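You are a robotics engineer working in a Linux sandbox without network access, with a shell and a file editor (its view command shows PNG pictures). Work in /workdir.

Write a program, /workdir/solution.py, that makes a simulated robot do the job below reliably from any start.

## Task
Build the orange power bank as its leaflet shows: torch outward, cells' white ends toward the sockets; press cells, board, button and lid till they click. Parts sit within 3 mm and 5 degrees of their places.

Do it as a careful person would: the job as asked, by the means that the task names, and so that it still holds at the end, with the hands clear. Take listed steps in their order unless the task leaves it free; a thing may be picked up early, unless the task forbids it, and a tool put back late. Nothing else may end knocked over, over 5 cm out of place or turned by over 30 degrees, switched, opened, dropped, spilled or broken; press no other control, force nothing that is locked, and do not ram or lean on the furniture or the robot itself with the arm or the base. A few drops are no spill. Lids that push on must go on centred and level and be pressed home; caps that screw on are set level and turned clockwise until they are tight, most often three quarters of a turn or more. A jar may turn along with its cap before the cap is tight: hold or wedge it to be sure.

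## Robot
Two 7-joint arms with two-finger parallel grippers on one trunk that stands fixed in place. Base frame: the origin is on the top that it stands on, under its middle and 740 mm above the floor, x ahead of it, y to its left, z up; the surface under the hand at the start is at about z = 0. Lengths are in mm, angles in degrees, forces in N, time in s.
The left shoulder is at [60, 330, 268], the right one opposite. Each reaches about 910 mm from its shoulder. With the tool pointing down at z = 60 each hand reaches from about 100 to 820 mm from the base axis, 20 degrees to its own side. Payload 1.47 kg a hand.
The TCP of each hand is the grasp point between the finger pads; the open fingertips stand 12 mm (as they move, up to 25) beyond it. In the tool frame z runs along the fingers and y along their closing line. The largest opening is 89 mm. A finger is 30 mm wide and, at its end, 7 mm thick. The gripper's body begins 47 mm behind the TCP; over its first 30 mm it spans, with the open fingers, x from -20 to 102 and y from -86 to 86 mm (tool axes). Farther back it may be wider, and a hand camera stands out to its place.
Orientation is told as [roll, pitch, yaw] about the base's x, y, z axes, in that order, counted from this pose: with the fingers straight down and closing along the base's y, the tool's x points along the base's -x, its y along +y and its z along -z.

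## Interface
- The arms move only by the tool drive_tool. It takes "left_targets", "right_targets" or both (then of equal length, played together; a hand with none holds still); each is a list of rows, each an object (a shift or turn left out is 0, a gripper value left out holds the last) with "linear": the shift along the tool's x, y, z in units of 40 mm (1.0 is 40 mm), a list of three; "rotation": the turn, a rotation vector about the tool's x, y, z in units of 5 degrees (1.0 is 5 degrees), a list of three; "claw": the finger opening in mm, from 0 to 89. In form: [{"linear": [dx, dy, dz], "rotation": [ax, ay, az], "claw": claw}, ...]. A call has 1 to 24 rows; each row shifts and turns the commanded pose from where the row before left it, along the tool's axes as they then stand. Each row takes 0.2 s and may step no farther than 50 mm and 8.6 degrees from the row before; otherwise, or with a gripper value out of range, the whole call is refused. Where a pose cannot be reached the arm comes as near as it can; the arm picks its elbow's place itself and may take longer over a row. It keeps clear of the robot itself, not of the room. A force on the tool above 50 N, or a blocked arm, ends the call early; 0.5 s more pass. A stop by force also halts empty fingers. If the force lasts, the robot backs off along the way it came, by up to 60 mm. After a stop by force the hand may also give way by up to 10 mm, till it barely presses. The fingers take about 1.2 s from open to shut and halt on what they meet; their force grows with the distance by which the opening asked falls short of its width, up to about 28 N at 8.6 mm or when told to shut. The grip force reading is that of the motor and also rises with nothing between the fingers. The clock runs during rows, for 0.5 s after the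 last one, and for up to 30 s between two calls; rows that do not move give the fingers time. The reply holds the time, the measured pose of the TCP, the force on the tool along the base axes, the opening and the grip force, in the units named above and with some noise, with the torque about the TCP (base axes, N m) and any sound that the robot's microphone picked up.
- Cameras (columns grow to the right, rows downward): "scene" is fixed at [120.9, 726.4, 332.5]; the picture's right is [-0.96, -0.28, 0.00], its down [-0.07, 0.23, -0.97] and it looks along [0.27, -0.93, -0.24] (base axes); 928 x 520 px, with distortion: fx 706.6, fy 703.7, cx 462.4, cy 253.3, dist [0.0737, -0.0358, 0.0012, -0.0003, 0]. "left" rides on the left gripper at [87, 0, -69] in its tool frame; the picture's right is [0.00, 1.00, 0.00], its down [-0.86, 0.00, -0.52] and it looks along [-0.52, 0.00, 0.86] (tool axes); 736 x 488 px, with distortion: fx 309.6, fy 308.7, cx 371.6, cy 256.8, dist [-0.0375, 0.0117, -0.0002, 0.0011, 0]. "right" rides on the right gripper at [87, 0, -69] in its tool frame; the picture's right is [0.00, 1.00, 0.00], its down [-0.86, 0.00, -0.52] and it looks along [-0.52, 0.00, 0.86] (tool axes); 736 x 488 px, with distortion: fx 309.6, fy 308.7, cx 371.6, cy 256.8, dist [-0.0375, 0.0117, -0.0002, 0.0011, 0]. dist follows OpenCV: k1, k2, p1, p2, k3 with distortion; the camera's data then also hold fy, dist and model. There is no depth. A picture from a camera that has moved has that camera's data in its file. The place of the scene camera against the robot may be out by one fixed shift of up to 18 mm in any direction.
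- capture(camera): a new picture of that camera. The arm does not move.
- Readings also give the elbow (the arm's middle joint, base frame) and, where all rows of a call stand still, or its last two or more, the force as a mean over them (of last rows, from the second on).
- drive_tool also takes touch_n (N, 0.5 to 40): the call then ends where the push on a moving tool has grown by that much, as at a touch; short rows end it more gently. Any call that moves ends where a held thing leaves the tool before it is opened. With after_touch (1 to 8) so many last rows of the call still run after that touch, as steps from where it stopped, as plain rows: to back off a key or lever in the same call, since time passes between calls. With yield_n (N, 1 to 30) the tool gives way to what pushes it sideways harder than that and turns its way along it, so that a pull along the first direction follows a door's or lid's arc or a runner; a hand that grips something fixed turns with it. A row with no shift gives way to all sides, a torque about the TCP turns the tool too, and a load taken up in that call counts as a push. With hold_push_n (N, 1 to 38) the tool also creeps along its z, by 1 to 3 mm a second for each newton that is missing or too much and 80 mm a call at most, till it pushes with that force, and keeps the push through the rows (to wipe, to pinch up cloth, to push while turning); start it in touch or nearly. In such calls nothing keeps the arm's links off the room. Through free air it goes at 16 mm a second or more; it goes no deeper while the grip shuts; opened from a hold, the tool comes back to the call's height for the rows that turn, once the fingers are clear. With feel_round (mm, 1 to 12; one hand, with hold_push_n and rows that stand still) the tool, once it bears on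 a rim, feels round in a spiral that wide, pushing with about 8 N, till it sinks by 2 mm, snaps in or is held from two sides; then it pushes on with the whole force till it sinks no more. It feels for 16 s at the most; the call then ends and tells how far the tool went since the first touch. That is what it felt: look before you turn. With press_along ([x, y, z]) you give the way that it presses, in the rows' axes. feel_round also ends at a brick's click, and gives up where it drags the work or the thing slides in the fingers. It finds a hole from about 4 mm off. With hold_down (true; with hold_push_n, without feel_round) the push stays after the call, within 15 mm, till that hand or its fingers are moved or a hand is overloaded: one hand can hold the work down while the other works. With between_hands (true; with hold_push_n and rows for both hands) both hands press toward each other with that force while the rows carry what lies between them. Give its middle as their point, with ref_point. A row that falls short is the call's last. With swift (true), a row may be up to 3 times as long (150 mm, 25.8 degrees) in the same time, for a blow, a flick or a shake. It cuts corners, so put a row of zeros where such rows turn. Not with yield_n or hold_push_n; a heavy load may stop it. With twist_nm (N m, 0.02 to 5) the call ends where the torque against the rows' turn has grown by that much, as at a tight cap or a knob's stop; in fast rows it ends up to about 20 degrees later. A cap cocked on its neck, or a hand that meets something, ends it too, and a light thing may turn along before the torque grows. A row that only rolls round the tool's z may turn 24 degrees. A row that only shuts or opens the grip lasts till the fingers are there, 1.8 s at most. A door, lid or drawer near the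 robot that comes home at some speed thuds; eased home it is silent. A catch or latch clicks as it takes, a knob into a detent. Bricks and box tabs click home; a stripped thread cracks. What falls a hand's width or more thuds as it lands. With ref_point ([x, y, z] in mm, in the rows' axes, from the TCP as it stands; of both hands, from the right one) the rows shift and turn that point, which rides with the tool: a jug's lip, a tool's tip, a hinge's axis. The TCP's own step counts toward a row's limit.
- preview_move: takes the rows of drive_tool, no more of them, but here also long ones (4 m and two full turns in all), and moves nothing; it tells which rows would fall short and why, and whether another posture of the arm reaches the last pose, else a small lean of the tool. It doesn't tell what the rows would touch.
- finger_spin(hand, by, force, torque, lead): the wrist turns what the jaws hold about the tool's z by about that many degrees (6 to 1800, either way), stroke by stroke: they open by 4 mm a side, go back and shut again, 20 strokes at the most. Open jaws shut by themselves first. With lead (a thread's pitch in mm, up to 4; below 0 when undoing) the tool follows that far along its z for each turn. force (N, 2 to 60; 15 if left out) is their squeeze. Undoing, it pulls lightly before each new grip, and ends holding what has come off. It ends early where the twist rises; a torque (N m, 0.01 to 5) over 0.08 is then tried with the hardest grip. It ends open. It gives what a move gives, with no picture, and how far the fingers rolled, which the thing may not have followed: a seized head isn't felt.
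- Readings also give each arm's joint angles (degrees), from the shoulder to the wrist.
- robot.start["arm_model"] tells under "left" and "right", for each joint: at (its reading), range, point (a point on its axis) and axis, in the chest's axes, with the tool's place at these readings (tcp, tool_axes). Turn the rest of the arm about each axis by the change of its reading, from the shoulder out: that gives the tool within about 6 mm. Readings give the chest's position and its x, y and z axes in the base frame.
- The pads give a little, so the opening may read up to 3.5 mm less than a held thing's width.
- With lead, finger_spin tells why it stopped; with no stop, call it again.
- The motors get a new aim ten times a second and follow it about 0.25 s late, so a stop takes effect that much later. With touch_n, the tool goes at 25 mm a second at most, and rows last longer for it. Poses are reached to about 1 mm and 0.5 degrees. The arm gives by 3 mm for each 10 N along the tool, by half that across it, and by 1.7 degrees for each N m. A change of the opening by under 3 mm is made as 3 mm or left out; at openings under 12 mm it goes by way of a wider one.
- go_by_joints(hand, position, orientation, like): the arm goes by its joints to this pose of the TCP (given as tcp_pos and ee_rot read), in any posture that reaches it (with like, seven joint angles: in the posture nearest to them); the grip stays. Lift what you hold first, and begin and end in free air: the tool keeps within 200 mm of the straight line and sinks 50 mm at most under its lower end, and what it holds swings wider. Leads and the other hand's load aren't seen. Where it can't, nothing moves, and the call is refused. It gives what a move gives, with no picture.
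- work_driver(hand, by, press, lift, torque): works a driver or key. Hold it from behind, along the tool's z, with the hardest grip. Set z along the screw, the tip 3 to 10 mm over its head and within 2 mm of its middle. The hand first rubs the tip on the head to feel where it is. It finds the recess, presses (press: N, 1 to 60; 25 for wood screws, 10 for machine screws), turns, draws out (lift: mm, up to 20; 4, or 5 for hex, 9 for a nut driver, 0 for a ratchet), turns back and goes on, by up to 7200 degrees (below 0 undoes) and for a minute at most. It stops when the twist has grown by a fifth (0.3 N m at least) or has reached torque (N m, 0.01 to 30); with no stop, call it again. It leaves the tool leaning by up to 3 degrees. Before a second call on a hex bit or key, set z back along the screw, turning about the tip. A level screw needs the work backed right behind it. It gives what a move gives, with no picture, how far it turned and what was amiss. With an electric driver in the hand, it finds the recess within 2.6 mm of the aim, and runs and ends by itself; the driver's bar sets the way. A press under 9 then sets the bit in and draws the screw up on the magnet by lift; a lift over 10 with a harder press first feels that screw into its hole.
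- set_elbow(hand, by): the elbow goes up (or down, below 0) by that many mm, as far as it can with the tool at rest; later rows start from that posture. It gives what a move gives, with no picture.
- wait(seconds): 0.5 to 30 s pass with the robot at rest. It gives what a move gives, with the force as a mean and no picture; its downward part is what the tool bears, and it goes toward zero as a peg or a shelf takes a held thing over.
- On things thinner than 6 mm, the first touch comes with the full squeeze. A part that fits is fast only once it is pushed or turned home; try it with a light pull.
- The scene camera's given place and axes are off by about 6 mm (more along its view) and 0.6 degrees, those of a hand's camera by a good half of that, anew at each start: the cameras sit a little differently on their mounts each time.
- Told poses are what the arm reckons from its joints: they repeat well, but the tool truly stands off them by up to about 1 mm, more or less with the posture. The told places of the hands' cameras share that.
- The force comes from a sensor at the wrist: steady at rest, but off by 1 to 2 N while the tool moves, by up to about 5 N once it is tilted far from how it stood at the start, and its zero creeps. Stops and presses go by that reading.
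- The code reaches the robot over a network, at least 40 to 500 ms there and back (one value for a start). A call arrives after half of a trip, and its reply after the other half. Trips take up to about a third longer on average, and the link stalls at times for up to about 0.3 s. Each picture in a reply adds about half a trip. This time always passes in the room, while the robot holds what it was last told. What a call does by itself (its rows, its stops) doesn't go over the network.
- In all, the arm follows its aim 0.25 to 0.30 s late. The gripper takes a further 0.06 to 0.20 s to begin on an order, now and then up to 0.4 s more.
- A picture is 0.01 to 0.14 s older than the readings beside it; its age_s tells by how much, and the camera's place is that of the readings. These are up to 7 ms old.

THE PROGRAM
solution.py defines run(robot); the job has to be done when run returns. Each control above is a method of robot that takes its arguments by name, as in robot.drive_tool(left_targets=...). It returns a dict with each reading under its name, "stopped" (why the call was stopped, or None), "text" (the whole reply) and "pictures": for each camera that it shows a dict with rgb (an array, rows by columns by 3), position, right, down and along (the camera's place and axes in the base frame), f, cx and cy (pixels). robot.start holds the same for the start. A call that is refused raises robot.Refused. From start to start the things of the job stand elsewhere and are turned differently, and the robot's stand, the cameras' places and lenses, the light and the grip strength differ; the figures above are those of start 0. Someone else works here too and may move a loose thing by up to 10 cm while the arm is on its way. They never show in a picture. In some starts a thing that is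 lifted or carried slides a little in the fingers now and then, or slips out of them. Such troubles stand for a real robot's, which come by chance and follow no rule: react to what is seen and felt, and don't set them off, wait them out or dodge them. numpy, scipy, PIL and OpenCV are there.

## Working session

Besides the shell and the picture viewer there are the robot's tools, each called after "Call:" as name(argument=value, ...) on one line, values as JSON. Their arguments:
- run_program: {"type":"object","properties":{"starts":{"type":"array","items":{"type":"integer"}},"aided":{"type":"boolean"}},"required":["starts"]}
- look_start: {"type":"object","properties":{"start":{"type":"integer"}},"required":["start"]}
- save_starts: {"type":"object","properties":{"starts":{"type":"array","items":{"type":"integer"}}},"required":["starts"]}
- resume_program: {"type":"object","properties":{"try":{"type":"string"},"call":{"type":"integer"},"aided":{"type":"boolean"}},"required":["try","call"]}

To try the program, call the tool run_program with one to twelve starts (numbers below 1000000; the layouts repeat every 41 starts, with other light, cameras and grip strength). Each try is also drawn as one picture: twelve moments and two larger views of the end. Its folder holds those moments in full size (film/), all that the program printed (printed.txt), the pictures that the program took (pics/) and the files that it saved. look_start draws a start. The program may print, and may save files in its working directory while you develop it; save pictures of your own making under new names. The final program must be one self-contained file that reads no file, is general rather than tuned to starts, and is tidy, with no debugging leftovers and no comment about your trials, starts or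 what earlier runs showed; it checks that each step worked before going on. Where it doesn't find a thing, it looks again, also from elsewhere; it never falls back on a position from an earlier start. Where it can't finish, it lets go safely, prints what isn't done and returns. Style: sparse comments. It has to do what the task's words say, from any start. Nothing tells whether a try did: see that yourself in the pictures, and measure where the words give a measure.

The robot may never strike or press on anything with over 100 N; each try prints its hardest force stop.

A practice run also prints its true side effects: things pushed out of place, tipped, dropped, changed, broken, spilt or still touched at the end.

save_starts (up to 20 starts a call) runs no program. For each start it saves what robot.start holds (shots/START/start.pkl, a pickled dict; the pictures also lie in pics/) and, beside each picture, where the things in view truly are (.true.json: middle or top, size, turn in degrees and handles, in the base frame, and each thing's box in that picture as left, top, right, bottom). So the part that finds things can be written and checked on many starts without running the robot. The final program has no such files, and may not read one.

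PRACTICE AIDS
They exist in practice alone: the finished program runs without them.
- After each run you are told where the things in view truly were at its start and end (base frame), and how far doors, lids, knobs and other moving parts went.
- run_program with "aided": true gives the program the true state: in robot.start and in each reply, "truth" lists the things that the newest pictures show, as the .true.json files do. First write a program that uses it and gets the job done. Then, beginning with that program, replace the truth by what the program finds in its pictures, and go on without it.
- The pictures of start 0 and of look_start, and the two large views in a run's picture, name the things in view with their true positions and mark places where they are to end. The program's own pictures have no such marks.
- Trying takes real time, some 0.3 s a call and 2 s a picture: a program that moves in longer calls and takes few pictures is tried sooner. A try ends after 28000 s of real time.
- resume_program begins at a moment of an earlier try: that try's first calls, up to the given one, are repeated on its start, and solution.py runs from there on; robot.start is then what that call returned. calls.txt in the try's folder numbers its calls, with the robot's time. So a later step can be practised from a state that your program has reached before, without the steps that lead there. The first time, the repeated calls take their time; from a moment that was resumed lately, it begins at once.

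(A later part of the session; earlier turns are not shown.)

```bash
cd /workdir && cat src/b_arms.py src/c_see.py
```

```text
# ---------------------------------------------------------------- moving

def other(hand):
    return HANDS[hand == "left"]


class Arms:
    """Moves one hand at a time and keeps the newest readings."""

    def __init__(self, robot, room):
        self.robot, self.room = robot, room
        self.state = robot.start
        self.rng = np.random.default_rng(0)
        self.aim = {hand: self.pose(hand) for hand in HANDS}
        self.load = None
        self.clicks = 0

    def pose(self, hand):
        rot = Rotation.from_euler("xyz", self.state[hand + "_ee_rot"], degrees=True).as_matrix()
        return frame(self.state[hand + "_tcp_pos"], rot @ TOOL_DOWN)

    def joints(self, hand):
        return np.array(self.state[hand + "_joint angles"], float)

    def width(self, hand):
        return self.state[hand + "_width"]

    def force(self, hand):
        return np.array(self.state[hand + "_ft_force"], float)

    def bulk(self, hand):
        return finger_balls(self.width(hand)) + (self.load.balls() if self.load and self.load.hand == hand else [])

    def read(self, reply):
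        self.state = reply
        self.clicks += sum(line.count("snap") + line.count("click") for line in reply["text"].splitlines() if "heard" in line)
        if self.load and self.load.gone(self.width(self.load.hand), reply["text"]):
            load, self.load = self.load, None
            self.aim[load.hand] = self.pose(load.hand)
            raise Slipped("the %s slipped out of the fingers" % load.thing.kind)

    def drive(self, hand, rows, **options):
        """Plays rows; returns why they were stopped, if they were."""
        for i in range(0, len(rows), 24):
            self.read(self.robot.drive_tool(**{hand + "_targets": rows[i:i + 24]}, **options))
            if self.state["stopped"]:
                self.aim[hand] = self.pose(hand)
                break
            for row in rows[i:i + 24]:
                self.aim[hand] = self.aim[hand] @ twist(np.r_[40 * np.array(row.get("linear", (0, 0, 0))),
                                                              5 * np.array(row.get("rotation", (0, 0, 0)))])
        return self.state["stopped"]

    def rows(self, start, goal, stride):
        shift = goal[:3, 3] - start[:3, 3]
        turn = untwist(inv(start) @ goal)[3:]
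        count = max(1, int(np.ceil(max(norm(shift) / stride, norm(turn) / 6))))
        axes = [start[:3, :3] @ twist(np.r_[0, 0, 0, turn * i / count])[:3, :3] for i in range(count)]
        return [{"linear": (shift @ R / count / 40).tolist(), "rotation": (turn / count / 5).tolist()} for R in axes]

    def line(self, hand, goal, stride=15.0, rest=0, **options):
        return self.drive(hand, self.rows(self.aim[hand], goal, stride) + [{}] * rest, **options)

    def open_line(self, hand, goal):
        """Whether the arm can go straight to this pose, clear of the room and of the robot."""
        start, Q = self.pose(hand), self.joints(hand)
        step = untwist(inv(start) @ goal)
        for part in (0.34, 0.67, 1.0):
            Q, ok = follow(hand, Q, start @ twist(part * step))
            if not ok[0] or self.room.clearance(hand, Q, self.joints(other(hand)), self.bulk(hand))[0] < 1:
                return False
        return "short" not in self.robot.preview_move(**{hand + "_targets": self.rows(self.aim[hand], goal, 15.0)[:24]})["text"]

    def settle(self, hand, goal):
        """Takes out what the joints' friction has left of a sideways error."""
        for _ in range(3):
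            error = (goal[:3, 3] - self.pose(hand)[:3, 3]) * [1, 1, 0]
            if norm(error) < 0.28:
                break
            self.line(hand, frame(0.7 * error) @ self.aim[hand], rest=1)

    def claw(self, hand, opening):
        if abs(self.width(hand) - opening) > 1.5:
            self.drive(hand, [{"claw": float(opening)}, {}, {}])

    def travel(self, hand, goal):
        """Goes to a set of joint angles through free air."""
        barred = []
        for _ in range(6):
            here = self.joints(hand)
            if np.abs(here - goal).max() < 1.5:
                return
            way = find_way(self.room, hand, here, goal, self.joints(other(hand)), self.bulk(hand), self.rng, barred)
            if way is None:
                break
            for a, b in zip(way, way[1:]):
                if not all(self.by_joints(hand, q) for q in in_stretches(hand, a, b)):
                    barred.append((a, b))
                    break
            else:
                return
        raise Barred("no clear way for the %s arm" % hand)

    def by_joints(self, hand, q):
        T = tool_at(hand, q)
        angles = Rotation.from_matrix(T[:3, :3] @ TOOL_DOWN).as_euler("xyz", degrees=True)
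        try:
            self.read(self.robot.go_by_joints(hand=hand, position=T[:3, 3].tolist(), orientation=angles.tolist(), like=q.tolist()))
        except self.robot.Refused:
            return False
        self.aim[hand] = self.pose(hand) if self.state["stopped"] else T
        return not self.state["stopped"] and np.abs(self.joints(hand) - q).max() < 15


# ---------------------------------------------------------------- shapes

class Solid:
    """A convex prism: an anticlockwise outline drawn out along one axis."""

    def __init__(self, outline, low, high, axis=2, paint="orange", smooth=False):
        outline, n = np.asarray(outline, float), len(outline)
        order = np.argsort([(axis + 1) % 3, (axis + 2) % 3, axis])
        side = unit(np.roll(outline, -1, 0) - outline)
        self.corners = np.vstack([np.c_[outline, np.full(n, h)] for h in (low, high)])[:, order]
        self.normals = np.vstack([np.c_[side[:, 1], -side[:, 0], np.zeros(n)], -UP, UP])[:, order]
        self.offsets = (self.corners @ self.normals.T).max(0)
        self.paint = paint
        self.edges = []
        for i in range(n):
            j = (i + 1) % n
            self.edges += [(i, j, i, n, False), (n + i, n + j, i, n + 1, False), (j, n + j, i, j, smooth)]


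def box(x, y, z, paint="orange"):
    (x0, x1), (y0, y1) = sorted(x), sorted(y)
    return Solid([(x0, y0), (x1, y0), (x1, y1), (x0, y1)], min(z), max(z), 2, paint)


def drum(radius, span, axis, paint, centre=(0, 0), sides=24):
    a = np.linspace(0, 2 * np.pi, sides, endpoint=False)
    return Solid(radius * np.c_[np.cos(a), np.sin(a)] + centre, *sorted(span), axis, paint, smooth=True)


def slab(u, v, cut, span, axis, paint, facets=1):
    """A rectangle with its corners cut or rounded, drawn out along an axis."""
    outline = []
    for k, centre in enumerate([(u[1] - cut, v[1] - cut), (u[0] + cut, v[1] - cut), (u[0] + cut, v[0] + cut), (u[1] - cut, v[0] + cut)]):
        a = np.radians(90 * k + np.linspace(0, 90, facets + 1))
        outline += list(centre + cut * np.c_[np.cos(a), np.sin(a)])
    return Solid(outline, *sorted(span), axis, paint, smooth=facets > 1)


class Shape:
    """Solids, with points along those of their edges that can show. Blinds only hide."""

    def __init__(self, solids, spacing=2.0, blinds=()):
        self.solids = solids
        every = list(solids) + list(blinds)
        self.normals = np.vstack([s.normals for s in every])
        self.offsets = np.concatenate([s.offsets for s in every])
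        self.firsts = np.cumsum([0] + [len(s.offsets) for s in every[:-1]])
        self.corners = np.vstack([s.corners for s in solids])
        rows, base = [], 0
        for k, s in enumerate(solids):
            for a, b, f, g, smooth in s.edges:
                count = max(1, int(round(norm(s.corners[a] - s.corners[b]) / spacing)))
                rows += [(base + a, base + b, self.firsts[k] + f, self.firsts[k] + g, smooth, k, (i + 0.5) / count) for i in range(count)]
            base += len(s.corners)
        rows = np.array(rows)
        a, b, f, g = rows[:, :4].astype(int).T
        points = self.corners[a] + rows[:, 6:] * (self.corners[b] - self.corners[a])
        beside = [self.distance(points + 0.08 * (p * self.normals[f] + q * self.normals[g])) < 0 for p, q in ((1, -1), (-1, 1), (1, 1))]
        keep = ~np.any(beside, 0)
        self.ends, self.share, self.points = np.c_[a, b][keep], rows[keep, 6:], points[keep]
        self.tangents = unit(self.corners[b] - self.corners[a])[keep]
        self.faces = np.stack([self.normals[f], self.normals[g]], 1)[keep]
        self.smooth = rows[keep, 4] > 0
        self.paints = np.array([s.paint for s in solids])[rows[keep, 5].astype(int)]

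    def distance(self, points):
        return np.maximum.reduceat(points @ self.normals.T - self.offsets, self.firsts, 1).min(1)

    def hides(self, eye, points, margin=-0.05):
        """Whether the shape, grown by the margin, stands between the eye and each point."""
        out = (points @ self.normals.T - self.offsets - margin).astype(np.float32)
        rate = ((eye - points) @ self.normals.T).astype(np.float32)
        rate[rate == 0] = 1e-6
        t = -out / rate
        enter = np.maximum.reduceat(np.where(rate < 0, t, 0), self.firsts, 1)
        leave = np.minimum.reduceat(np.where(rate > 0, t, 1), self.firsts, 1)
        return (enter < leave).any(1)


# ---------------------------------------------------------------- cameras

NOMINAL_MOUNT = frame((86.8, 0, -68.8), turn_about(1, -31.15) @ turn_about(2, 90))


class Shot:
    """A hand camera's picture, with the tool's pose and opening as it was taken."""

    def __init__(self, picture, tcp, opening, mount):
        self.rgb = np.asarray(picture["rgb"], np.float32)
        axes = Rotation.from_matrix(np.array([picture[k] for k in ("right", "down", "along")], float).T).as_matrix()
        self.tool = frame(tcp, axes @ NOMINAL_MOUNT[:3, :3].T)
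        self.camera = self.tool @ mount
        self.opening = opening
        self.focal = np.array([picture["f"], picture.get("fy", picture["f"])], float)
        self.centre = np.array([picture["cx"], picture["cy"]], float)
        self.dist = np.array(picture.get("dist", np.zeros(5)), float)
        self.size = np.array(self.rgb.shape[1::-1])
        self.blinds = []

    def among(self, things):
        shot = copy.copy(self)
        shot.blinds = self.blinds + [(thing.shape, thing.pose) for thing in things]
        return shot

    def pixels(self, points):
        c = (points - self.camera[:3, 3]) @ self.camera[:3, :3]
        x, y = np.moveaxis(np.clip(c[..., :2] / np.maximum(c[..., 2:], 1), -2.5, 2.5), -1, 0)
        k1, k2, p1, p2, k3 = self.dist
        r = np.minimum(x * x + y * y, 3)
        gain = 1 + r * (k1 + r * (k2 + r * k3))
        return np.stack([x * gain + 2 * p1 * x * y + p2 * (r + 2 * x * x),
                         y * gain + p1 * (r + 2 * y * y) + 2 * p2 * x * y], -1) * self.focal + self.centre

    def colours(self, uv):
        grid = uv.reshape(len(uv), -1, 2).astype(np.float32)
        return cv2.remap(self.rgb, grid, None, cv2.INTER_LINEAR, borderMode=cv2.BORDER_REPLICATE).reshape(uv.shape[:-1] + (3,))

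    def shows(self, points, margin=1.0):
        uv = self.pixels(points)
        seen = ((uv > 4) & (uv < self.size - 5)).all(1)
        for shape, pose in self.blinds:
            back = inv(pose)
            seen[seen] = ~shape.hides(apply(back, self.camera[:3, 3]), apply(back, points[seen]), margin)
        return seen


# ---------------------------------------------------------------- fitting

HUES = {"orange": (50, 17), "red": (27, 15), "yellow": (80, 16), "green": (168, 24), "blue": (258, 17), "mat": (220, 18)}


def ramp(value, low, high):
    return np.clip((value - low) / (high - low), 0, 1)


def likeness(rgb, paint):
    """How well colours go with a paint, from 0 to 1, in light or shade."""
    r, g, b = np.moveaxis(rgb, -1, 0)
    total = r + g + b + 30
    u, v = (r - g) / total, ((r + g) / 2 - b) / total
    chroma = np.hypot(u, v)
    if paint in HUES:
        hue, spread = HUES[paint]
        return ramp(chroma, 0.06, 0.13) * ramp(np.abs(wrap(np.degrees(np.arctan2(v, u)) - hue)), 1.3 * spread, 0.7 * spread)
    if paint == "black":
        return ramp(total, 260, 150)
    return ramp(chroma, 0.16, 0.09) if paint in ("white", "grey") else np.ones_like(total)


def visible_edges(shot, shape, pose):
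    """The edge points in view: their indices, pixels, outward normals and whether they are on the outline."""
    eye = apply(inv(pose), shot.camera[:3, 3])
    sight = unit(eye - shape.points)
    facing = (shape.faces * sight[:, None]).sum(2)
    rim = facing.min(1) <= 0
    index = np.flatnonzero((facing.max(1) > 0) & (rim | ~shape.smooth) & (np.abs((sight * shape.tangents).sum(1)) < 0.95))
    index = index[~shape.hides(eye, shape.points[index])]
    index = index[shot.shows(apply(pose, shape.points[index]))]
    points = shape.points[index]
    side = unit(np.cross(sight[index], shape.tangents[index]))
    side *= np.where((side * shape.faces[index].sum(1)).sum(1) < 0, -1, 1)[:, None]
    uv, ahead, aside = (shot.pixels(apply(pose, p)) for p in (points, points + 0.1 * shape.tangents[index], points + 0.1 * side))
    normal = unit(ahead - uv)[:, ::-1] * [1, -1]
    normal *= np.where((normal * (aside - uv)).sum(1) < 0, -1, 1)[:, None]
    return index, uv, normal, rim[index] & ~shape.hides(eye, eye + 3 * (points + 0.7 * side - eye))


def edge_evidence(shot, shape, pose, reach):
    """Per edge point: how it moves across its edge with the pose, and places and strengths of edges near it."""
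    index, uv, normal, outline = visible_edges(shot, shape, pose)
    keep = outline | (shape.paints[index] != "black")
    index, uv, normal, outline = index[keep], uv[keep], normal[keep], outline[keep]
    steps = np.arange(-reach - 2, reach + 2.1, 0.5)
    if len(index) < 4:
        return np.zeros((0, 6)), *np.zeros((2, 0, len(steps) - 8)), np.zeros(0)
    along = normal[:, None, None, ::-1] * [1, -1] * np.arange(-2.5, 3)[:, None]
    colours = shot.colours(uv[:, None, None] + steps[:, None, None] * normal[:, None, None] + along).mean(2)
    slope = norm(colours[:, 2:] - colours[:, :-2])
    left, mid, right = slope[:, 2:-4], slope[:, 3:-3], slope[:, 4:-2]
    top = (mid > left) & (mid >= right)
    places = steps[4:-4] + top * 0.25 * (left - right) / np.minimum(left - 2 * mid + right, -1e-9)
    inside, outside = colours[:, :-8], colours[:, 8:]
    contrast = (0.6 * mid + 0.15 * norm(outside - inside)) / (colours[:, 4:-4].mean(2) + 30)
    lighter = (inside - outside).sum(2) / ((inside + outside).sum(2) + 60)
    fitting = np.ones(top.shape)
    for paint in set(shape.paints[index]):
        rows = shape.paints[index] == paint
        near, far = likeness(inside[rows], paint), likeness(outside[rows], paint)
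        if paint == "black":
            step = near * ramp(-lighter[rows], 0, 0.1)
        elif paint == "white":
            step = near * np.maximum(ramp(lighter[rows], -0.02, 0.08), 1 - far)
        else:
            step = near * (1 - (0.75 if paint in HUES else 0.3) * far)
        fitting[rows] = np.where(outline[rows, None], step, np.maximum(near, far))
    strength = top * contrast ** 2 / (contrast ** 2 + 0.1 ** 2) * (0.08 + 0.92 * fitting)
    moved = [shot.pixels(apply(pose @ twist(0.01 * d), shape.points[index])) for d in np.eye(6)]
    return ((np.array(moved) - uv) * normal).sum(2).T / 0.01, places, strength, np.where(outline, 1.0, 0.5)


def best_offset(J, strength, weight, sigma, reach):
    """Searches the prior's range for the twist that brings most points onto edges."""
    rng = np.random.default_rng(1)
    leverage = (J @ np.linalg.inv(J.T @ J / len(J) + np.diag(1 / sigma ** 2)) * J).sum(1)
    some = np.argsort(rng.uniform(size=len(J)) / (leverage + 1e-6))[:300]
    weight = weight * (leverage + 0.5) ** (0.8 if len(J) <= 300 else 0.4)
    J, strength, weight = J[some], strength[some], weight[some]
    tries = np.vstack([np.zeros(6), 1.2 * sigma * rng.normal(size=(900, 6))])
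    blur = max(reach / 6, 1.5)
    while True:
        kernel = np.exp(-0.5 * (np.arange(-6 * blur, 6 * blur + 0.1) / (2 * blur)) ** 2)
        spread = ndimage.grey_dilation(np.log(strength + 1e-3), structure=np.log(kernel)[None], mode="constant", cval=-9)
        cell = np.clip(np.rint(2 * (tries @ J.T + reach)), 0, strength.shape[1] - 1).astype(int)
        score = np.exp(spread)[np.arange(len(J)), cell] @ weight / weight.sum() - 0.006 * ((tries / sigma) ** 2).sum(1)
        best = tries[np.argsort(-score)[:30]]
        if blur <= 1.0:
            return best[0]
        jitter = np.linalg.cholesky(np.linalg.inv(J.T @ J / len(J) / (0.6 * blur) ** 2 + np.diag(4 / sigma ** 2)))
        tries = np.vstack([best, np.repeat(best, 15, 0) + rng.normal(size=(450, 6)) @ jitter.T])
        blur = max(1.0, np.round(1.3 * blur) / 2)


def fit(views, guess, sigma, search=True):
    """The pose near the guess whose edges suit the (shot, shape) views best, and the share of edges found.

    sigma says how far off the guess may be, along and about its own axes."""
    sigma, x = np.array(sigma, float), np.zeros(6)
    reach, share = 3, 0.0
    if search:
        J = np.vstack([edge_evidence(shot, shape, guess, 0)[0] for shot, shape in views])
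        reach = int(np.clip(2.5 * np.percentile(norm(J * sigma), 80), 4, 40)) if len(J) else 4
    for stage in range(4):
        found = [edge_evidence(shot, shape, guess @ twist(x), reach) for shot, shape in views]
        J, places, strength, weight = (np.concatenate(part) for part in zip(*found))
        if len(J) < 8:
            return guess, 0.0
        if search and stage == 0:
            x, reach = best_offset(J, strength, weight, sigma, reach), 4
            continue
        trust = np.concatenate([np.full(len(f[0]), min(1.0, 70 / max(len(f[0]), 1))) for f in found])
        step = np.zeros(6)
        for blur in ((1.6, 1.3, 1.1), (1.2, 1.0, 0.9), (0.9, 0.8, 0.8))[max(stage - 1, 0)]:
            pull = strength * np.exp(-0.5 * ((places - (J @ step)[:, None]) / blur) ** 2)
            total = pull.sum(1)
            w = trust * total / (total + 0.3)
            target = (pull * places).sum(1) / (total + 1e-9)
            step = np.linalg.solve((J.T * w) @ J + np.diag(1 / sigma ** 2), (J.T * w) @ target - x / sigma ** 2)
        x = x + step
        share = ramp(total, 0.05, 0.4) @ weight / weight.sum()
    return guess @ twist(x), share
```

```bash
cd /workdir && cat src/d_parts.py src/e_find.py
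```

```text
# ---------------------------------------------------------------- parts (x runs from the torch to the sockets)

RIM, FLOOR, PEDESTAL = 11.35, 2.25, 9.1
SLOTS = {"torch plate": -90.45, "contact plate": -16.82, "socket plate": 90.45}
BAYS = (-53.05, 19.45)
LANE = 11.12
CELL_RADIUS, BUTTON_X, BOARD_X = 9.25, 63.07, 71.57
SIDES = (-1, 1)


def tip_of(opening):
    """How far the fingertips stand beyond the TCP."""
    return np.sqrt(55 ** 2 - (opening / 2 - 9) ** 2) - 30.04


FINGER_SEAT = twist(np.array([0.42, 0.05, -0.55, 0.06, -0.57, 0.02]))


@functools.lru_cache(40)
def finger_shape(opening):
    tip, half = tip_of(opening), opening / 2 + 0.15
    solids, links = [], []
    for s in SIDES:
        solids += [slab((tip - 38.3, tip - 0.3), (-15.1, 15.1), 4.1, (s * half, s * (half + 1.75)), 1, "black", 3),
                   slab((tip - 40, tip), (-16, 16), 3.1, (s * (half + 1.75), s * (half + 6.75)), 1, "black", 3),
                   box((-7.6, 7.6), (s * (half + 6.75), s * (half + 13.85)), (tip - 10.65, tip - 60), "black")]
        links += [box((-20, 18.5), (s * (half + 3), s * (half + 30)), (tip - 38, tip - 80)),
                  box((-20, 18.5), (s * (half - 1), s * (half + 45)), (tip - 46, tip - 80))]
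    return Shape(solids, 1.5, links)


def shell_shape():
    inner = (-20.75, 20.75)
    solids = [box((-94, 94), inner, (0, FLOOR)), box((55.05, 86.1), (-15, 15), (0, PEDESTAL))]
    for s in SIDES:
        solids += [box((-94, 94), (s * 20.75, s * 23.2), (0, RIM)), box((s * 92.2, s * 94), inner, (0, 5.2))]
        solids += [box((t * 92.2, t * 94), (s * 18.1, s * 20.75), (0, RIM)) for t in SIDES]
        y, z = s * 11.35, (1, FLOOR + 0.12)
        for plus, minus in ((-31, -77.15), (41.5, -4.65)):
            solids += [box((plus - 6.55, plus + 6.55), (y - 1.3, y + 1.3), z, "ink"),
                       box((plus - 1.3, plus + 1.3), (y - 6.55, y + 6.55), z, "ink"),
                       box((minus - 4.27, minus + 4.27), (y - 1.3, y + 1.3), z, "ink")]
    ribs = (((-88.7, -86.1), RIM), ((-20, -18.5), 10), ((-15.13, -13.6), 10), ((52.5, 55.05), RIM), ((86.1, 88.7), PEDESTAL))
    solids += [box(x, inner, (0, top)) for x, top in ribs]
    solids += [box(x, (-1.5, 1.5), (0, RIM)) for x in ((-86.1, -20), (-13.6, 52.5))]
    tabs = [box(x, (s * 6, s * 16), (4, 16)) for x in ((-86.4, -85.6), (52.2, 53.2)) for s in SIDES]
    return Shape(solids, 2.5, tabs)


def lid_shape():
    solids = [box((-94, 94), (-23.2, 23.2), (12.6, 15)), drum(6.88, (14, 15.1), 2, "ink", (BUTTON_X, 0))]
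    for s in SIDES:
        solids += [box((-94, 94), (s * 20.75, s * 23.2), (0, 12.6)), box((s * 92.2, s * 94), (-18.1, 18.1), (9, 12.6))]
        solids += [box((t * 92.2, t * 94), (s * 18.1, s * 20.75), (0, 12.6)) for t in SIDES]
    return Shape(solids, 2.0)


def plate_shape(paint):
    return Shape([slab((-20.27, 20.27), (0, 21), 1.9, (-1.24, 1.24), 0, paint)], 1.0)


SHAPES = {
    "shell": shell_shape(), "lid": lid_shape(),
    "torch plate": plate_shape("white"), "contact plate": plate_shape("blue"), "socket plate": plate_shape("black"),
    "cell": Shape([drum(CELL_RADIUS, (-32, 21.2), 0, "green"), drum(CELL_RADIUS + 0.1, (21.2, 32), 0, "white")], 1.5),
    "board": Shape([box((-15.5, 13.6), (-19.5, 19.5), (0, 1.55), "red"), box((-12.05, -4.95), (-3.5, 3.5), (1, 3.6), "ink"),
                    box((-12.9, -6.2), (9.15, 15.8), (1, 5.5), "ink")]
                   + [box((0.1, 15), (s * 2.46, s * 15.5), (1.5, 8.2), "ink") for s in SIDES], 1.0),
    "button": Shape([drum(6.1, (0, 13.5), 2, "yellow")], 1.5),
    "pad": Shape([box((-32, 32), (-19.5, 19.5), (0, 3), "grey")], 1.5),
    "cell rest": Shape([box((-30, 30), (-75, 75), (0, 4), "white")], 3.0),
    "plate rest": Shape([box((-52, 52), (-26, 26), (0, 4), "grey")]
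                        + [box((x - 4, x + 4), (-23, 23), (0, 10), "grey") for x in (-38, 0, 38)], 3.0),
    "board rest": Shape([box((-24, 24), (-28, 28), (0, 3), "white"), box((-12, 12), (-15, 15), (0, 12.5), "white")], 3.0),
    "pad rest": Shape([box((-35, 35), (-52, 52), (0, 3), "white")]
                      + [box((-29, 29), (y - 14, y + 14), (0, 12.5), "white") for y in (-31, 31)], 3.0),
}


# ---------------------------------------------------------------- grasps

class Grasp:
    """The tool's pose in a part's frame. Awkward ones serve only to bring a part to a better spot."""

    def __init__(self, width, tips, yaw, shift=0.0, lean=0.0, direct=True, price=0.0):
        corner = 12.5 * abs(np.sin(np.radians(lean)))
        self.tips = frame((shift, 0, tips + corner)) @ down(0, 0, 0, yaw) @ frame(rot=turn_about(1, lean))
        self.pose = self.tips @ frame((0, 0, -tip_of(width)))
        self.width, self.direct = width, direct
        self.price = price + abs(lean) + 0.04 * lean ** 2


def grasps_of(kind):
    ways, leans = (0, 180), (0, -12, 12, -24, 24)
    if kind in SLOTS:
        return [Grasp(2.5, 11 - abs(lean) / 20, yaw, 0, lean) for yaw in (-90, 90) for lean in leans]
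    if kind == "cell":
        return ([Grasp(18.5, -2.5, yaw, shift, 0, price=abs(shift)) for yaw in ways for shift in (0, -13, 13)]
                + [Grasp(18.5, -6, yaw, shift, lean, False, abs(shift)) for yaw in ways for shift in (0, -24, 24)
                   for lean in (0, -18, 18, -32, 32)]
                + [Grasp(64, -5, yaw, 0, lean, False, 10) for yaw in (-90, 90) for lean in (0, -25, 25)])
    if kind == "board":
        return [Grasp(31, 3, yaw, -0.7, lean, lean == 0) for yaw in ways for lean in (0, -10, 10)]
    if kind == "button":
        return ([Grasp(12.2, 5.5, yaw, 7.5) for yaw in ways]
                + [Grasp(12.2, 2.5, 0, 0, lean, False) for lean in (0, -18, 18, -32, 32)])
    if kind == "pad":
        return [Grasp(39, -3 - abs(lean) / 20, 0, 0, lean) for lean in leans]
    return [Grasp(46.4, 3, yaw, shift, lean, price=abs(shift)) for yaw in ways for shift in (0, -30, 30) for lean in leans]


def twins_of(kind):
    """Turns that leave a part looking the same, each with a price."""
    if kind == "cell":
        return [(frame(rot=turn_about(0, a)), 2 * abs(a)) for a in (0, -11, 11)]
    turns = {"button": range(0, 360, 30), "pad": (0, 180)}.get(kind, (0,))
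    return [(flat(0, 0, 0, a), 0) for a in turns]


class Thing:
    def __init__(self, kind, pose):
        self.kind, self.pose, self.shape = kind, pose, SHAPES[kind]


class Load:
    """A part in a hand; the offset is its pose in the tool's frame."""

    def __init__(self, hand, thing, grasp, offset, width):
        self.hand, self.thing, self.grasp, self.offset, self.width = hand, thing, grasp, offset, width

    def balls(self):
        corners = self.thing.shape.corners
        low, high = corners.min(0), corners.max(0)
        spots = [(x, y, low[2] + 4) for x in np.linspace(low[0] + 4, high[0] - 4, 4) for y in (low[1] + 4, high[1] - 4)]
        return [(*p, 5) for p in apply(self.offset, spots)]

    def gone(self, width, text):
        return width < self.width - min(4, 0.5 * self.width) or "left the" in text


STEPS = ([(kind, flat(x, 0, FLOOR)) for kind, x in SLOTS.items()]
         + [("cell", flat(x, s * LANE, FLOOR + CELL_RADIUS + 0.2)) for x in BAYS for s in SIDES]
         + [("board", flat(BOARD_X, 0, PEDESTAL)), ("button", flat(BUTTON_X, 0, PEDESTAL + 3.6))]
         + [("pad", flat(x, 0, FLOOR + 2 * CELL_RADIUS + 0.2)) for x in BAYS] + [("lid", flat(0, 0, RIM))])
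RESTING = {"cell": CELL_RADIUS}
PRESS_SPOTS = {"cell": [(0, 0, CELL_RADIUS)], "board": [(0, 0, 8.2)], "button": [(0, 0, 13.5)], "lid": [(0, 0, 15)]}
ENTRY = {"board": 2.5, "button": 0, "pad": 1, "lid": 14.5}


# ---------------------------------------------------------------- finding

def on_plane(shot, z, x, y, step):
    """Points of a level grid and the colours seen there."""
    points = np.stack(np.meshgrid(np.arange(*x, step), np.arange(*y, step), [z], indexing="ij"), -1)[:, :, 0]
    seen = shot.shows(points.reshape(-1, 3)).reshape(points.shape[:2])
    return points, shot.colours(shot.pixels(points)) * seen[..., None]


def mat_corner(shots):
    """The far right corner of the work mat."""
    mat = 0
    for shot in shots:
        points, colours = on_plane(shot, 0, (100, 640), (-1000, 100), 3)
        mat = np.maximum(mat, likeness(colours, "mat"))
    labels, _ = ndimage.label(ndimage.binary_opening(mat > 0.5, iterations=2))
    found = points[(labels > 0) & (np.bincount(labels.ravel())[labels] > 600)]
    if not len(found):
        raise Trouble("the work mat is not to be seen")
    return np.percentile(found[:, 0], 99.5), np.percentile(found[:, 1], 0.3)
```

```bash
cd /workdir && cat src/f_job.py
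```

```text
# ---------------------------------------------------------------- the job

HOVER = 42.0
Reach = collections.namedtuple("Reach", "cost pose posture opening lift")
NO_REACH = Reach(np.inf, None, None, None, None)
Plan = collections.namedtuple("Plan", "cost hand thing grasp pick put")


def finger_room(tool, opening, things, heights=(0, 5, 10, 16)):
    """The least gap that the fingers keep to the table and to these things as they come down to a pose."""
    points = apply(tool @ FINGER_SEAT, finger_shape(round(opening)).points[::2])
    gap = points[:, 2].min()
    points = np.vstack([points + h * UP for h in heights])
    for thing in things:
        if norm(thing.pose[:2, 3] - tool[:2, 3]) < 190:
            gap = min(gap, thing.shape.distance(apply(inv(thing.pose), points)).min())
    return gap


def level(pose):
    return flat(*pose[:3, 3], yaw_of(pose))


class Builder(Arms):
    def __init__(self, robot):
        start = robot.start
        shots = [Shot(start["pictures"][h], start[h + "_tcp_pos"], start[h + "_width"], NOMINAL_MOUNT) for h in HANDS]
        super().__init__(robot, Room(np.array(mat_corner(shots)) - [6, 0]))
        self.mount = {}
        self.hand = "left"
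        self.shell = None
        self.loose, self.rests, self.fitted = [], [], []
        self.barred = []

    # ------------------------------------------------------------ looking

    def look(self, hand):
        self.read(self.robot.wait(seconds=0.5))
        picture = self.robot.capture(camera=hand)["pictures"][hand]
        shot = Shot(picture, self.pose(hand)[:3, 3], self.width(hand), self.mount.get(hand, NOMINAL_MOUNT))
        shot.blinds = [(finger_shape(round(shot.opening)), shot.tool @ FINGER_SEAT)]
        return shot

    def calibrate(self, hand):
        """Finds how the camera sits on the hand from where it sees the fingers."""
        views = []
        for opening in (89, 50, 15):
            self.claw(hand, opening)
            shot = self.look(hand)
            shot.camera, shot.blinds = NOMINAL_MOUNT, []
            views.append((shot, finger_shape(shot.opening)))
        seat, _ = fit(views, FINGER_SEAT, [4, 3, 4, 0.4, 0.4, 0.4])
        seat, share = fit(views, seat, [1, 1, 1, 0.3, 0.3, 0.3], False)
        if share < 0.6:
            raise Trouble("the %s camera does not see its fingers" % hand)
        self.mount[hand] = FINGER_SEAT @ inv(seat) @ NOMINAL_MOUNT

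    def built(self):
        return [Thing(thing.kind, self.shell.pose @ thing.pose) for thing in self.fitted]

    def around(self, but=None):
        return [thing for thing in self.loose + self.rests + [self.shell] + self.built() if thing is not but]

    def held(self, shot):
        return [Thing(self.load.thing.kind, shot.tool @ self.load.offset)] if self.load else []

    def side_look(self, hand, shifts):
        """A picture from beside the place where the hand hovers."""
        home = self.aim[hand]
        ahead = unit(np.cross(home[:3, 1], -UP))
        for along, across in shifts:
            goal = frame(along * ahead + across * np.cross(-UP, ahead)) @ home
            if self.open_line(hand, goal):
                self.line(hand, goal, 25)
                shot = self.look(hand)
                self.line(hand, home, 25)
                return [shot]
        return []

    def sight(self, hand, thing):
        """Measures a loose part from the hovering hand."""
        shots = self.side_look(hand, [(-55, 0), (0, 40), (0, -40), (35, 0)]) + [self.look(hand)]
        views = [(shot.among(self.around(thing)), thing.shape) for shot in shots]
        pose, share = fit(views, thing.pose, [3, 3, 1.5, 0.02, 0.02, 0.02 if thing.kind == "button" else 3])
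        self.note("sight", thing.kind, thing.pose, pose, share)
        if share < 0.5:
            raise Missing("the %s is not where it was" % thing.kind)
        thing.pose = pose

    def sight_shell(self, shots, doubt):
        views = [(shot.among(self.built() + self.held(shot)), self.shell.shape) for shot in shots]
        pose, share = fit(views, self.shell.pose, [doubt, doubt, 0.8, 0.1, 0.1, doubt / 2])
        self.note("shell", "", self.shell.pose, pose, share)
        if share < 0.5:
            raise Missing("the shell is not where it was")
        self.shell.pose = level(pose)

    def sight_load(self, shot):
        """Measures how the part sits between the fingers."""
        load = self.load
        guess = shot.tool @ load.offset
        closing = np.abs(load.offset[1, :3])
        sigma = np.r_[1.5 * (1.02 - closing), 2 * (0.02 + closing)]
        pose, share = fit([(shot, load.thing.shape)], guess, sigma)
        self.note("load", load.thing.kind, guess, pose, share)

    # ------------------------------------------------------------ planning

    def is_barred(self, hand, tool):
        return any(h == hand and norm(untwist(inv(T) @ tool)) < 6 for h, T in self.barred)

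    def posture(self, hand, tool, opening, near):
        if self.is_barred(hand, tool):
            return np.inf, None
        cost, chain = choose_posture(self.room, hand, [raised(tool, HOVER), tool], PARKED[other(hand)], finger_balls(opening), near, 4.0)
        return cost, chain and chain[0]

    def reach_part(self, hand, thing, grasp):
        best, things = NO_REACH, self.around(thing)
        for twin, price in twins_of(thing.kind):
            pose = thing.pose @ twin
            tool = pose @ grasp.pose
            gap, opening = max((min(finger_room(tool, w, things), 3) + w / 100, w)
                               for w in (max(grasp.width + slack, 14) for slack in (12, 6)))
            if price < best.cost and gap > 1.2:
                cost, posture = self.posture(hand, tool, opening, self.joints(hand))
                cost += price + 8 * max(0, 3 - gap)
                if cost < best.cost:
                    best = Reach(cost, pose, posture, opening, 0)
        return best

    def reach_place(self, hand, places, hold, width, near):
        """The easiest of some (pose, price) places for a part held with the tool at this pose in its frame."""
        best, opening, things = NO_REACH, max(width + 4.5, 12), [self.shell] + self.built()
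        for pose, price in places:
            tool = pose @ hold
            lift = next((h for h in np.arange(0, 13.5, 0.5) if finger_room(raised(tool, h), opening, things, (0, 3)) > 0.3), np.inf)
            if price + 3 * lift < best.cost:
                cost, posture = self.posture(hand, tool, opening, near)
                if cost + price + 3 * lift < best.cost:
                    best = Reach(cost + price + 3 * lift, pose, posture, opening, lift)
        return best

    def seats(self, kind, seat):
        return [(self.shell.pose @ seat @ twin, price) for twin, price in twins_of(kind)[:1 if kind == "button" else None]]

    def plan(self, things, places, direct=True):
        best = Plan(np.inf, *[None] * 5)
        for grasp in sorted(grasps_of(things[0].kind), key=lambda g: g.price):
            for hand in HANDS:
                price = grasp.price + 15 * (hand != self.hand)
                for thing in things:
                    if price < best.cost and (grasp.direct or not direct):
                        pick = self.reach_part(hand, thing, grasp)
                        if price + pick.cost < best.cost:
                            put = self.reach_place(hand, places, grasp.pose, grasp.width, pick.posture)
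                            if price + pick.cost + put.cost < best.cost:
                                best = Plan(price + pick.cost + put.cost, hand, thing, grasp, pick, put)
        return best

    def free_spots(self, thing, around):
        """Places on the table near a point where the thing would lie well apart from all else."""
        grid = np.array([(x, y) for x in np.arange(200, self.room.front - 90, 25) for y in self.room.mat_right + np.arange(100, 540, 25)])
        things, count = self.around(thing), 0
        for x, y in grid[np.argsort(norm(grid - around))]:
            poses = [flat(x, y, RESTING.get(thing.kind, 0), yaw_of(self.shell.pose) + a) for a in (0, 180, 90, 270)]
            outline = thing.shape.points[::3]
            poses = [T for T in poses if all(t.shape.distance(apply(inv(t.pose) @ T, outline)).min() > 24 for t in things)]
            if poses:
                yield [(T, 0) for T in poses]

    # ------------------------------------------------------------ handling

    def use(self, hand):
        self.travel(other(hand), PARKED[other(hand)])
        self.hand = hand

    def hover(self, hand, posture, tool):
        self.use(hand)
        try:
            self.travel(hand, posture)
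            if not self.open_line(hand, tool):
                raise Barred("the %s hand cannot come down there" % hand)
        except Barred:
            self.barred.append((hand, tool))
            raise
        if hand not in self.mount:
            self.calibrate(hand)

    def take(self, plan):
        hand, thing, grasp = plan.hand, plan.thing, plan.grasp
        thing.pose = plan.pick.pose
        self.hover(hand, plan.pick.posture, thing.pose @ grasp.pose)
        self.claw(hand, plan.pick.opening)
        self.sight(hand, thing)
        goal = thing.pose @ grasp.pose
        self.line(hand, raised(goal, 22))
        if self.line(hand, goal, 4, rest=1, touch_n=5):
            self.line(hand, raised(goal, HOVER))
            raise Missing("the fingers met something on their way to the %s" % thing.kind)
        self.settle(hand, goal)
        offset = inv(self.pose(hand)) @ thing.pose
        offset[1, 3], offset[:3, :3] = inv(grasp.pose)[1, 3], grasp.pose[:3, :3].T
        self.drive(hand, [{"claw": grasp.width - 2 if thing.kind == "pad" else max(grasp.width - 9, 0)}, {}, {}])
        self.note("shut", thing.kind, goal, self.pose(hand), self.width(hand))
        if abs(self.width(hand) - grasp.width + 0.7) > min(2.5, 0.5 * grasp.width):
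            self.claw(hand, plan.pick.opening)
            self.line(hand, raised(goal, HOVER))
            raise Missing("the fingers did not close on the %s" % thing.kind)
        self.loose = [t for t in self.loose if t is not thing]
        self.load = Load(hand, thing, grasp, offset, self.width(hand))
        self.line(hand, raised(goal, HOVER), 6)

    def release(self, opening):
        hand, self.load = self.load.hand, None
        self.drive(hand, [{"claw": float(opening)}, {}, {}])
        self.line(hand, raised(self.aim[hand], 14), 4)
        self.line(hand, raised(self.aim[hand], HOVER - 14))

    def set_down(self, put):
        load = self.load
        goal = put.pose @ inv(load.offset)
        self.hover(load.hand, put.posture, goal)
        self.line(load.hand, raised(goal, 16))
        self.line(load.hand, raised(goal, -2), 2, touch_n=4)
        load.thing.pose = self.pose(load.hand) @ load.offset
        if load.thing is not self.shell:
            self.loose.append(load.thing)
        self.release(max(load.grasp.width + 8, 14))

    def relay(self, things):
        """Brings one of these parts to a spot where it is easier to take."""
        for places in itertools.islice(self.free_spots(things[0], self.shell.pose[:2, 3]), 0, 30, 3):
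            plan = self.plan(things, places, direct=False)
            if plan.hand:
                self.take(plan)
                return self.set_down(plan.put)
        raise Trouble("the %s is out of reach" % things[0].kind)

    def fetch(self, kind, seat):
        for _ in range(3):
            things = [thing for thing in self.loose if thing.kind == kind]
            if not things:
                raise Missing("no %s is to be seen" % kind)
            plan = self.plan(things, self.seats(kind, seat))
            self.note("plan", kind, plan)
            if plan.hand:
                return self.take(plan)
            self.relay(things)
        raise Trouble("the %s cannot be brought to its place" % kind)

    def insert(self, kind, seat):
        load = self.load
        hand = load.hand
        put = self.reach_place(hand, self.seats(kind, seat), inv(load.offset), load.grasp.width, self.joints(hand))
        if put.posture is None:
            raise Trouble("the %s cannot be put in as it is held" % kind)
        seat = inv(self.shell.pose) @ put.pose
        self.hover(hand, put.posture, raised(put.pose @ inv(load.offset), put.lift))
        shots = self.side_look(hand, [(0, 50), (0, -50), (-60, 0)]) if kind == "lid" else []
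        shot = self.look(hand)
        self.sight_load(shot)
        self.sight_shell(shots + [shot], 3)
        for nudge in ((0, 0), (0, 0), (0.5, 1), (-0.5, -1)):
            if kind != "lid":
                self.line(hand, raised(self.shell.pose @ seat @ inv(load.offset), 24 if kind == "cell" else 17))
                self.sight_shell([self.look(hand)], 1)
            goal = self.shell.pose @ seat @ flat(*nudge) @ inv(load.offset)
            entry = max(put.lift, ENTRY.get(kind, RIM - FLOOR)) + 2.5
            if not self.line(hand, raised(goal, entry), 3, rest=1, touch_n=4):
                self.settle(hand, goal)
                self.line(hand, raised(self.aim[hand], (put.lift or -1.5 * (kind != "pad")) - entry), 1.2, touch_n=5)
            self.note("down", kind, goal, self.pose(hand), put.lift)
            if self.pose(hand)[2, 3] < goal[2, 3] + put.lift + 1.3:
                return self.release(put.opening)
            self.line(hand, raised(goal, 17), 4)
        raise Trouble("the %s does not go into its place" % kind)

    def check(self, kind, seat):
        """Looks whether the part sits in its place, and gives its pose in the shell."""
        hand = self.hand
        self.claw(hand, 0 if kind in PRESS_SPOTS else 30)
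        shot = self.look(hand)
        self.fitted.append(Thing(kind, seat))
        try:
            self.sight_shell([shot], 1.5)
        finally:
            self.fitted.pop()
        views = [(shot.among([self.shell] + self.built()), SHAPES[kind])]
        pose, share = fit(views, self.shell.pose @ seat, [1.5, 1.5, 1, 0.02 if kind in ("cell", "button") else 1, 1, 0.02 if kind == "button" else 1.5])
        self.note("check", kind, self.shell.pose @ seat, pose, share)
        self.fitted.append(Thing(kind, seat))

    def press(self, kind, seat):
        hand, clicks = self.hand, self.clicks
        for spot in PRESS_SPOTS[kind]:
            here = self.shell.pose @ seat @ frame(spot)
            yaw = min((0, 180), key=lambda a: norm(untwist(inv(self.aim[hand]) @ here @ down(0, 0, 0, a))[3:]))
            goal = here @ down(0, 0, tip_of(0), yaw)
            self.line(hand, raised(goal, 8))
            self.line(hand, raised(goal, -3), 1.2, touch_n=3)
            self.note("touch", kind, goal, self.pose(hand), self.force(hand))
            for _ in range(14):
                force = self.force(hand)
                if self.clicks > clicks or force[2] > 44:
                    break
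                aside = (goal[:3, 3] - self.pose(hand)[:3, 3] + 0.2 * force) * [1, 1, 0]
                self.line(hand, frame(0.8 * aside - min(2.5, (48 - force[2]) / 3.5) * UP) @ self.aim[hand], 1.3, rest=1)
            self.note("pressed", kind, goal, self.pose(hand), (self.force(hand), self.clicks - clicks))
            self.line(hand, raised(goal, 6), 4)
            self.line(hand, raised(goal, HOVER))
            if self.clicks > clicks:
                return

    def step(self, kind, seat):
        for _ in range(5):
            try:
                if not self.load:
                    self.fetch(kind, seat)
                self.insert(kind, seat)
                self.check(kind, seat)
                if kind in PRESS_SPOTS:
                    self.press(kind, seat)
                return
            except Barred as trouble:
                print(trouble)
            except (Missing, Slipped) as trouble:
                print(trouble)
                self.survey()
        raise Trouble("the %s is not in" % kind)

    def viewpoint(self, x, y, height):
        """Brings a hand's camera over this point of the table."""
        options = []
        for hand in ([self.load.hand] if self.load else HANDS):
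            for yaw, lean in itertools.product((0, 180, 90, -90), (-28, -16)):
                tool = down(0, 0, 0, yaw) @ frame(rot=turn_about(1, -lean))
                camera = tool @ NOMINAL_MOUNT
                tool[:3, 3] = np.array([x, y, 0]) + camera[:3, 2] * height / camera[2, 2] - camera[:3, 3]
                cost, chain = choose_posture(self.room, hand, [tool], PARKED[other(hand)], self.bulk(hand), self.joints(hand), 4.0)
                options.append((cost + 30 * (hand != self.hand) + 30 * (yaw % 180 != 0) + lean, hand, chain))
        for cost, hand, chain in sorted(options, key=lambda option: option[0])[:3]:
            if chain:
                try:
                    self.use(hand)
                    self.travel(hand, chain[0])
                except Barred:
                    continue
                if hand not in self.mount:
                    self.calibrate(hand)
                if not self.load:
                    self.claw(hand, 0)
                return self.look(hand)

    def build(self):
        self.survey()
        for kind, seat in STEPS[len(self.fitted):]:
            self.step(kind, seat)
        self.travel(self.hand, PARKED[self.hand])
```

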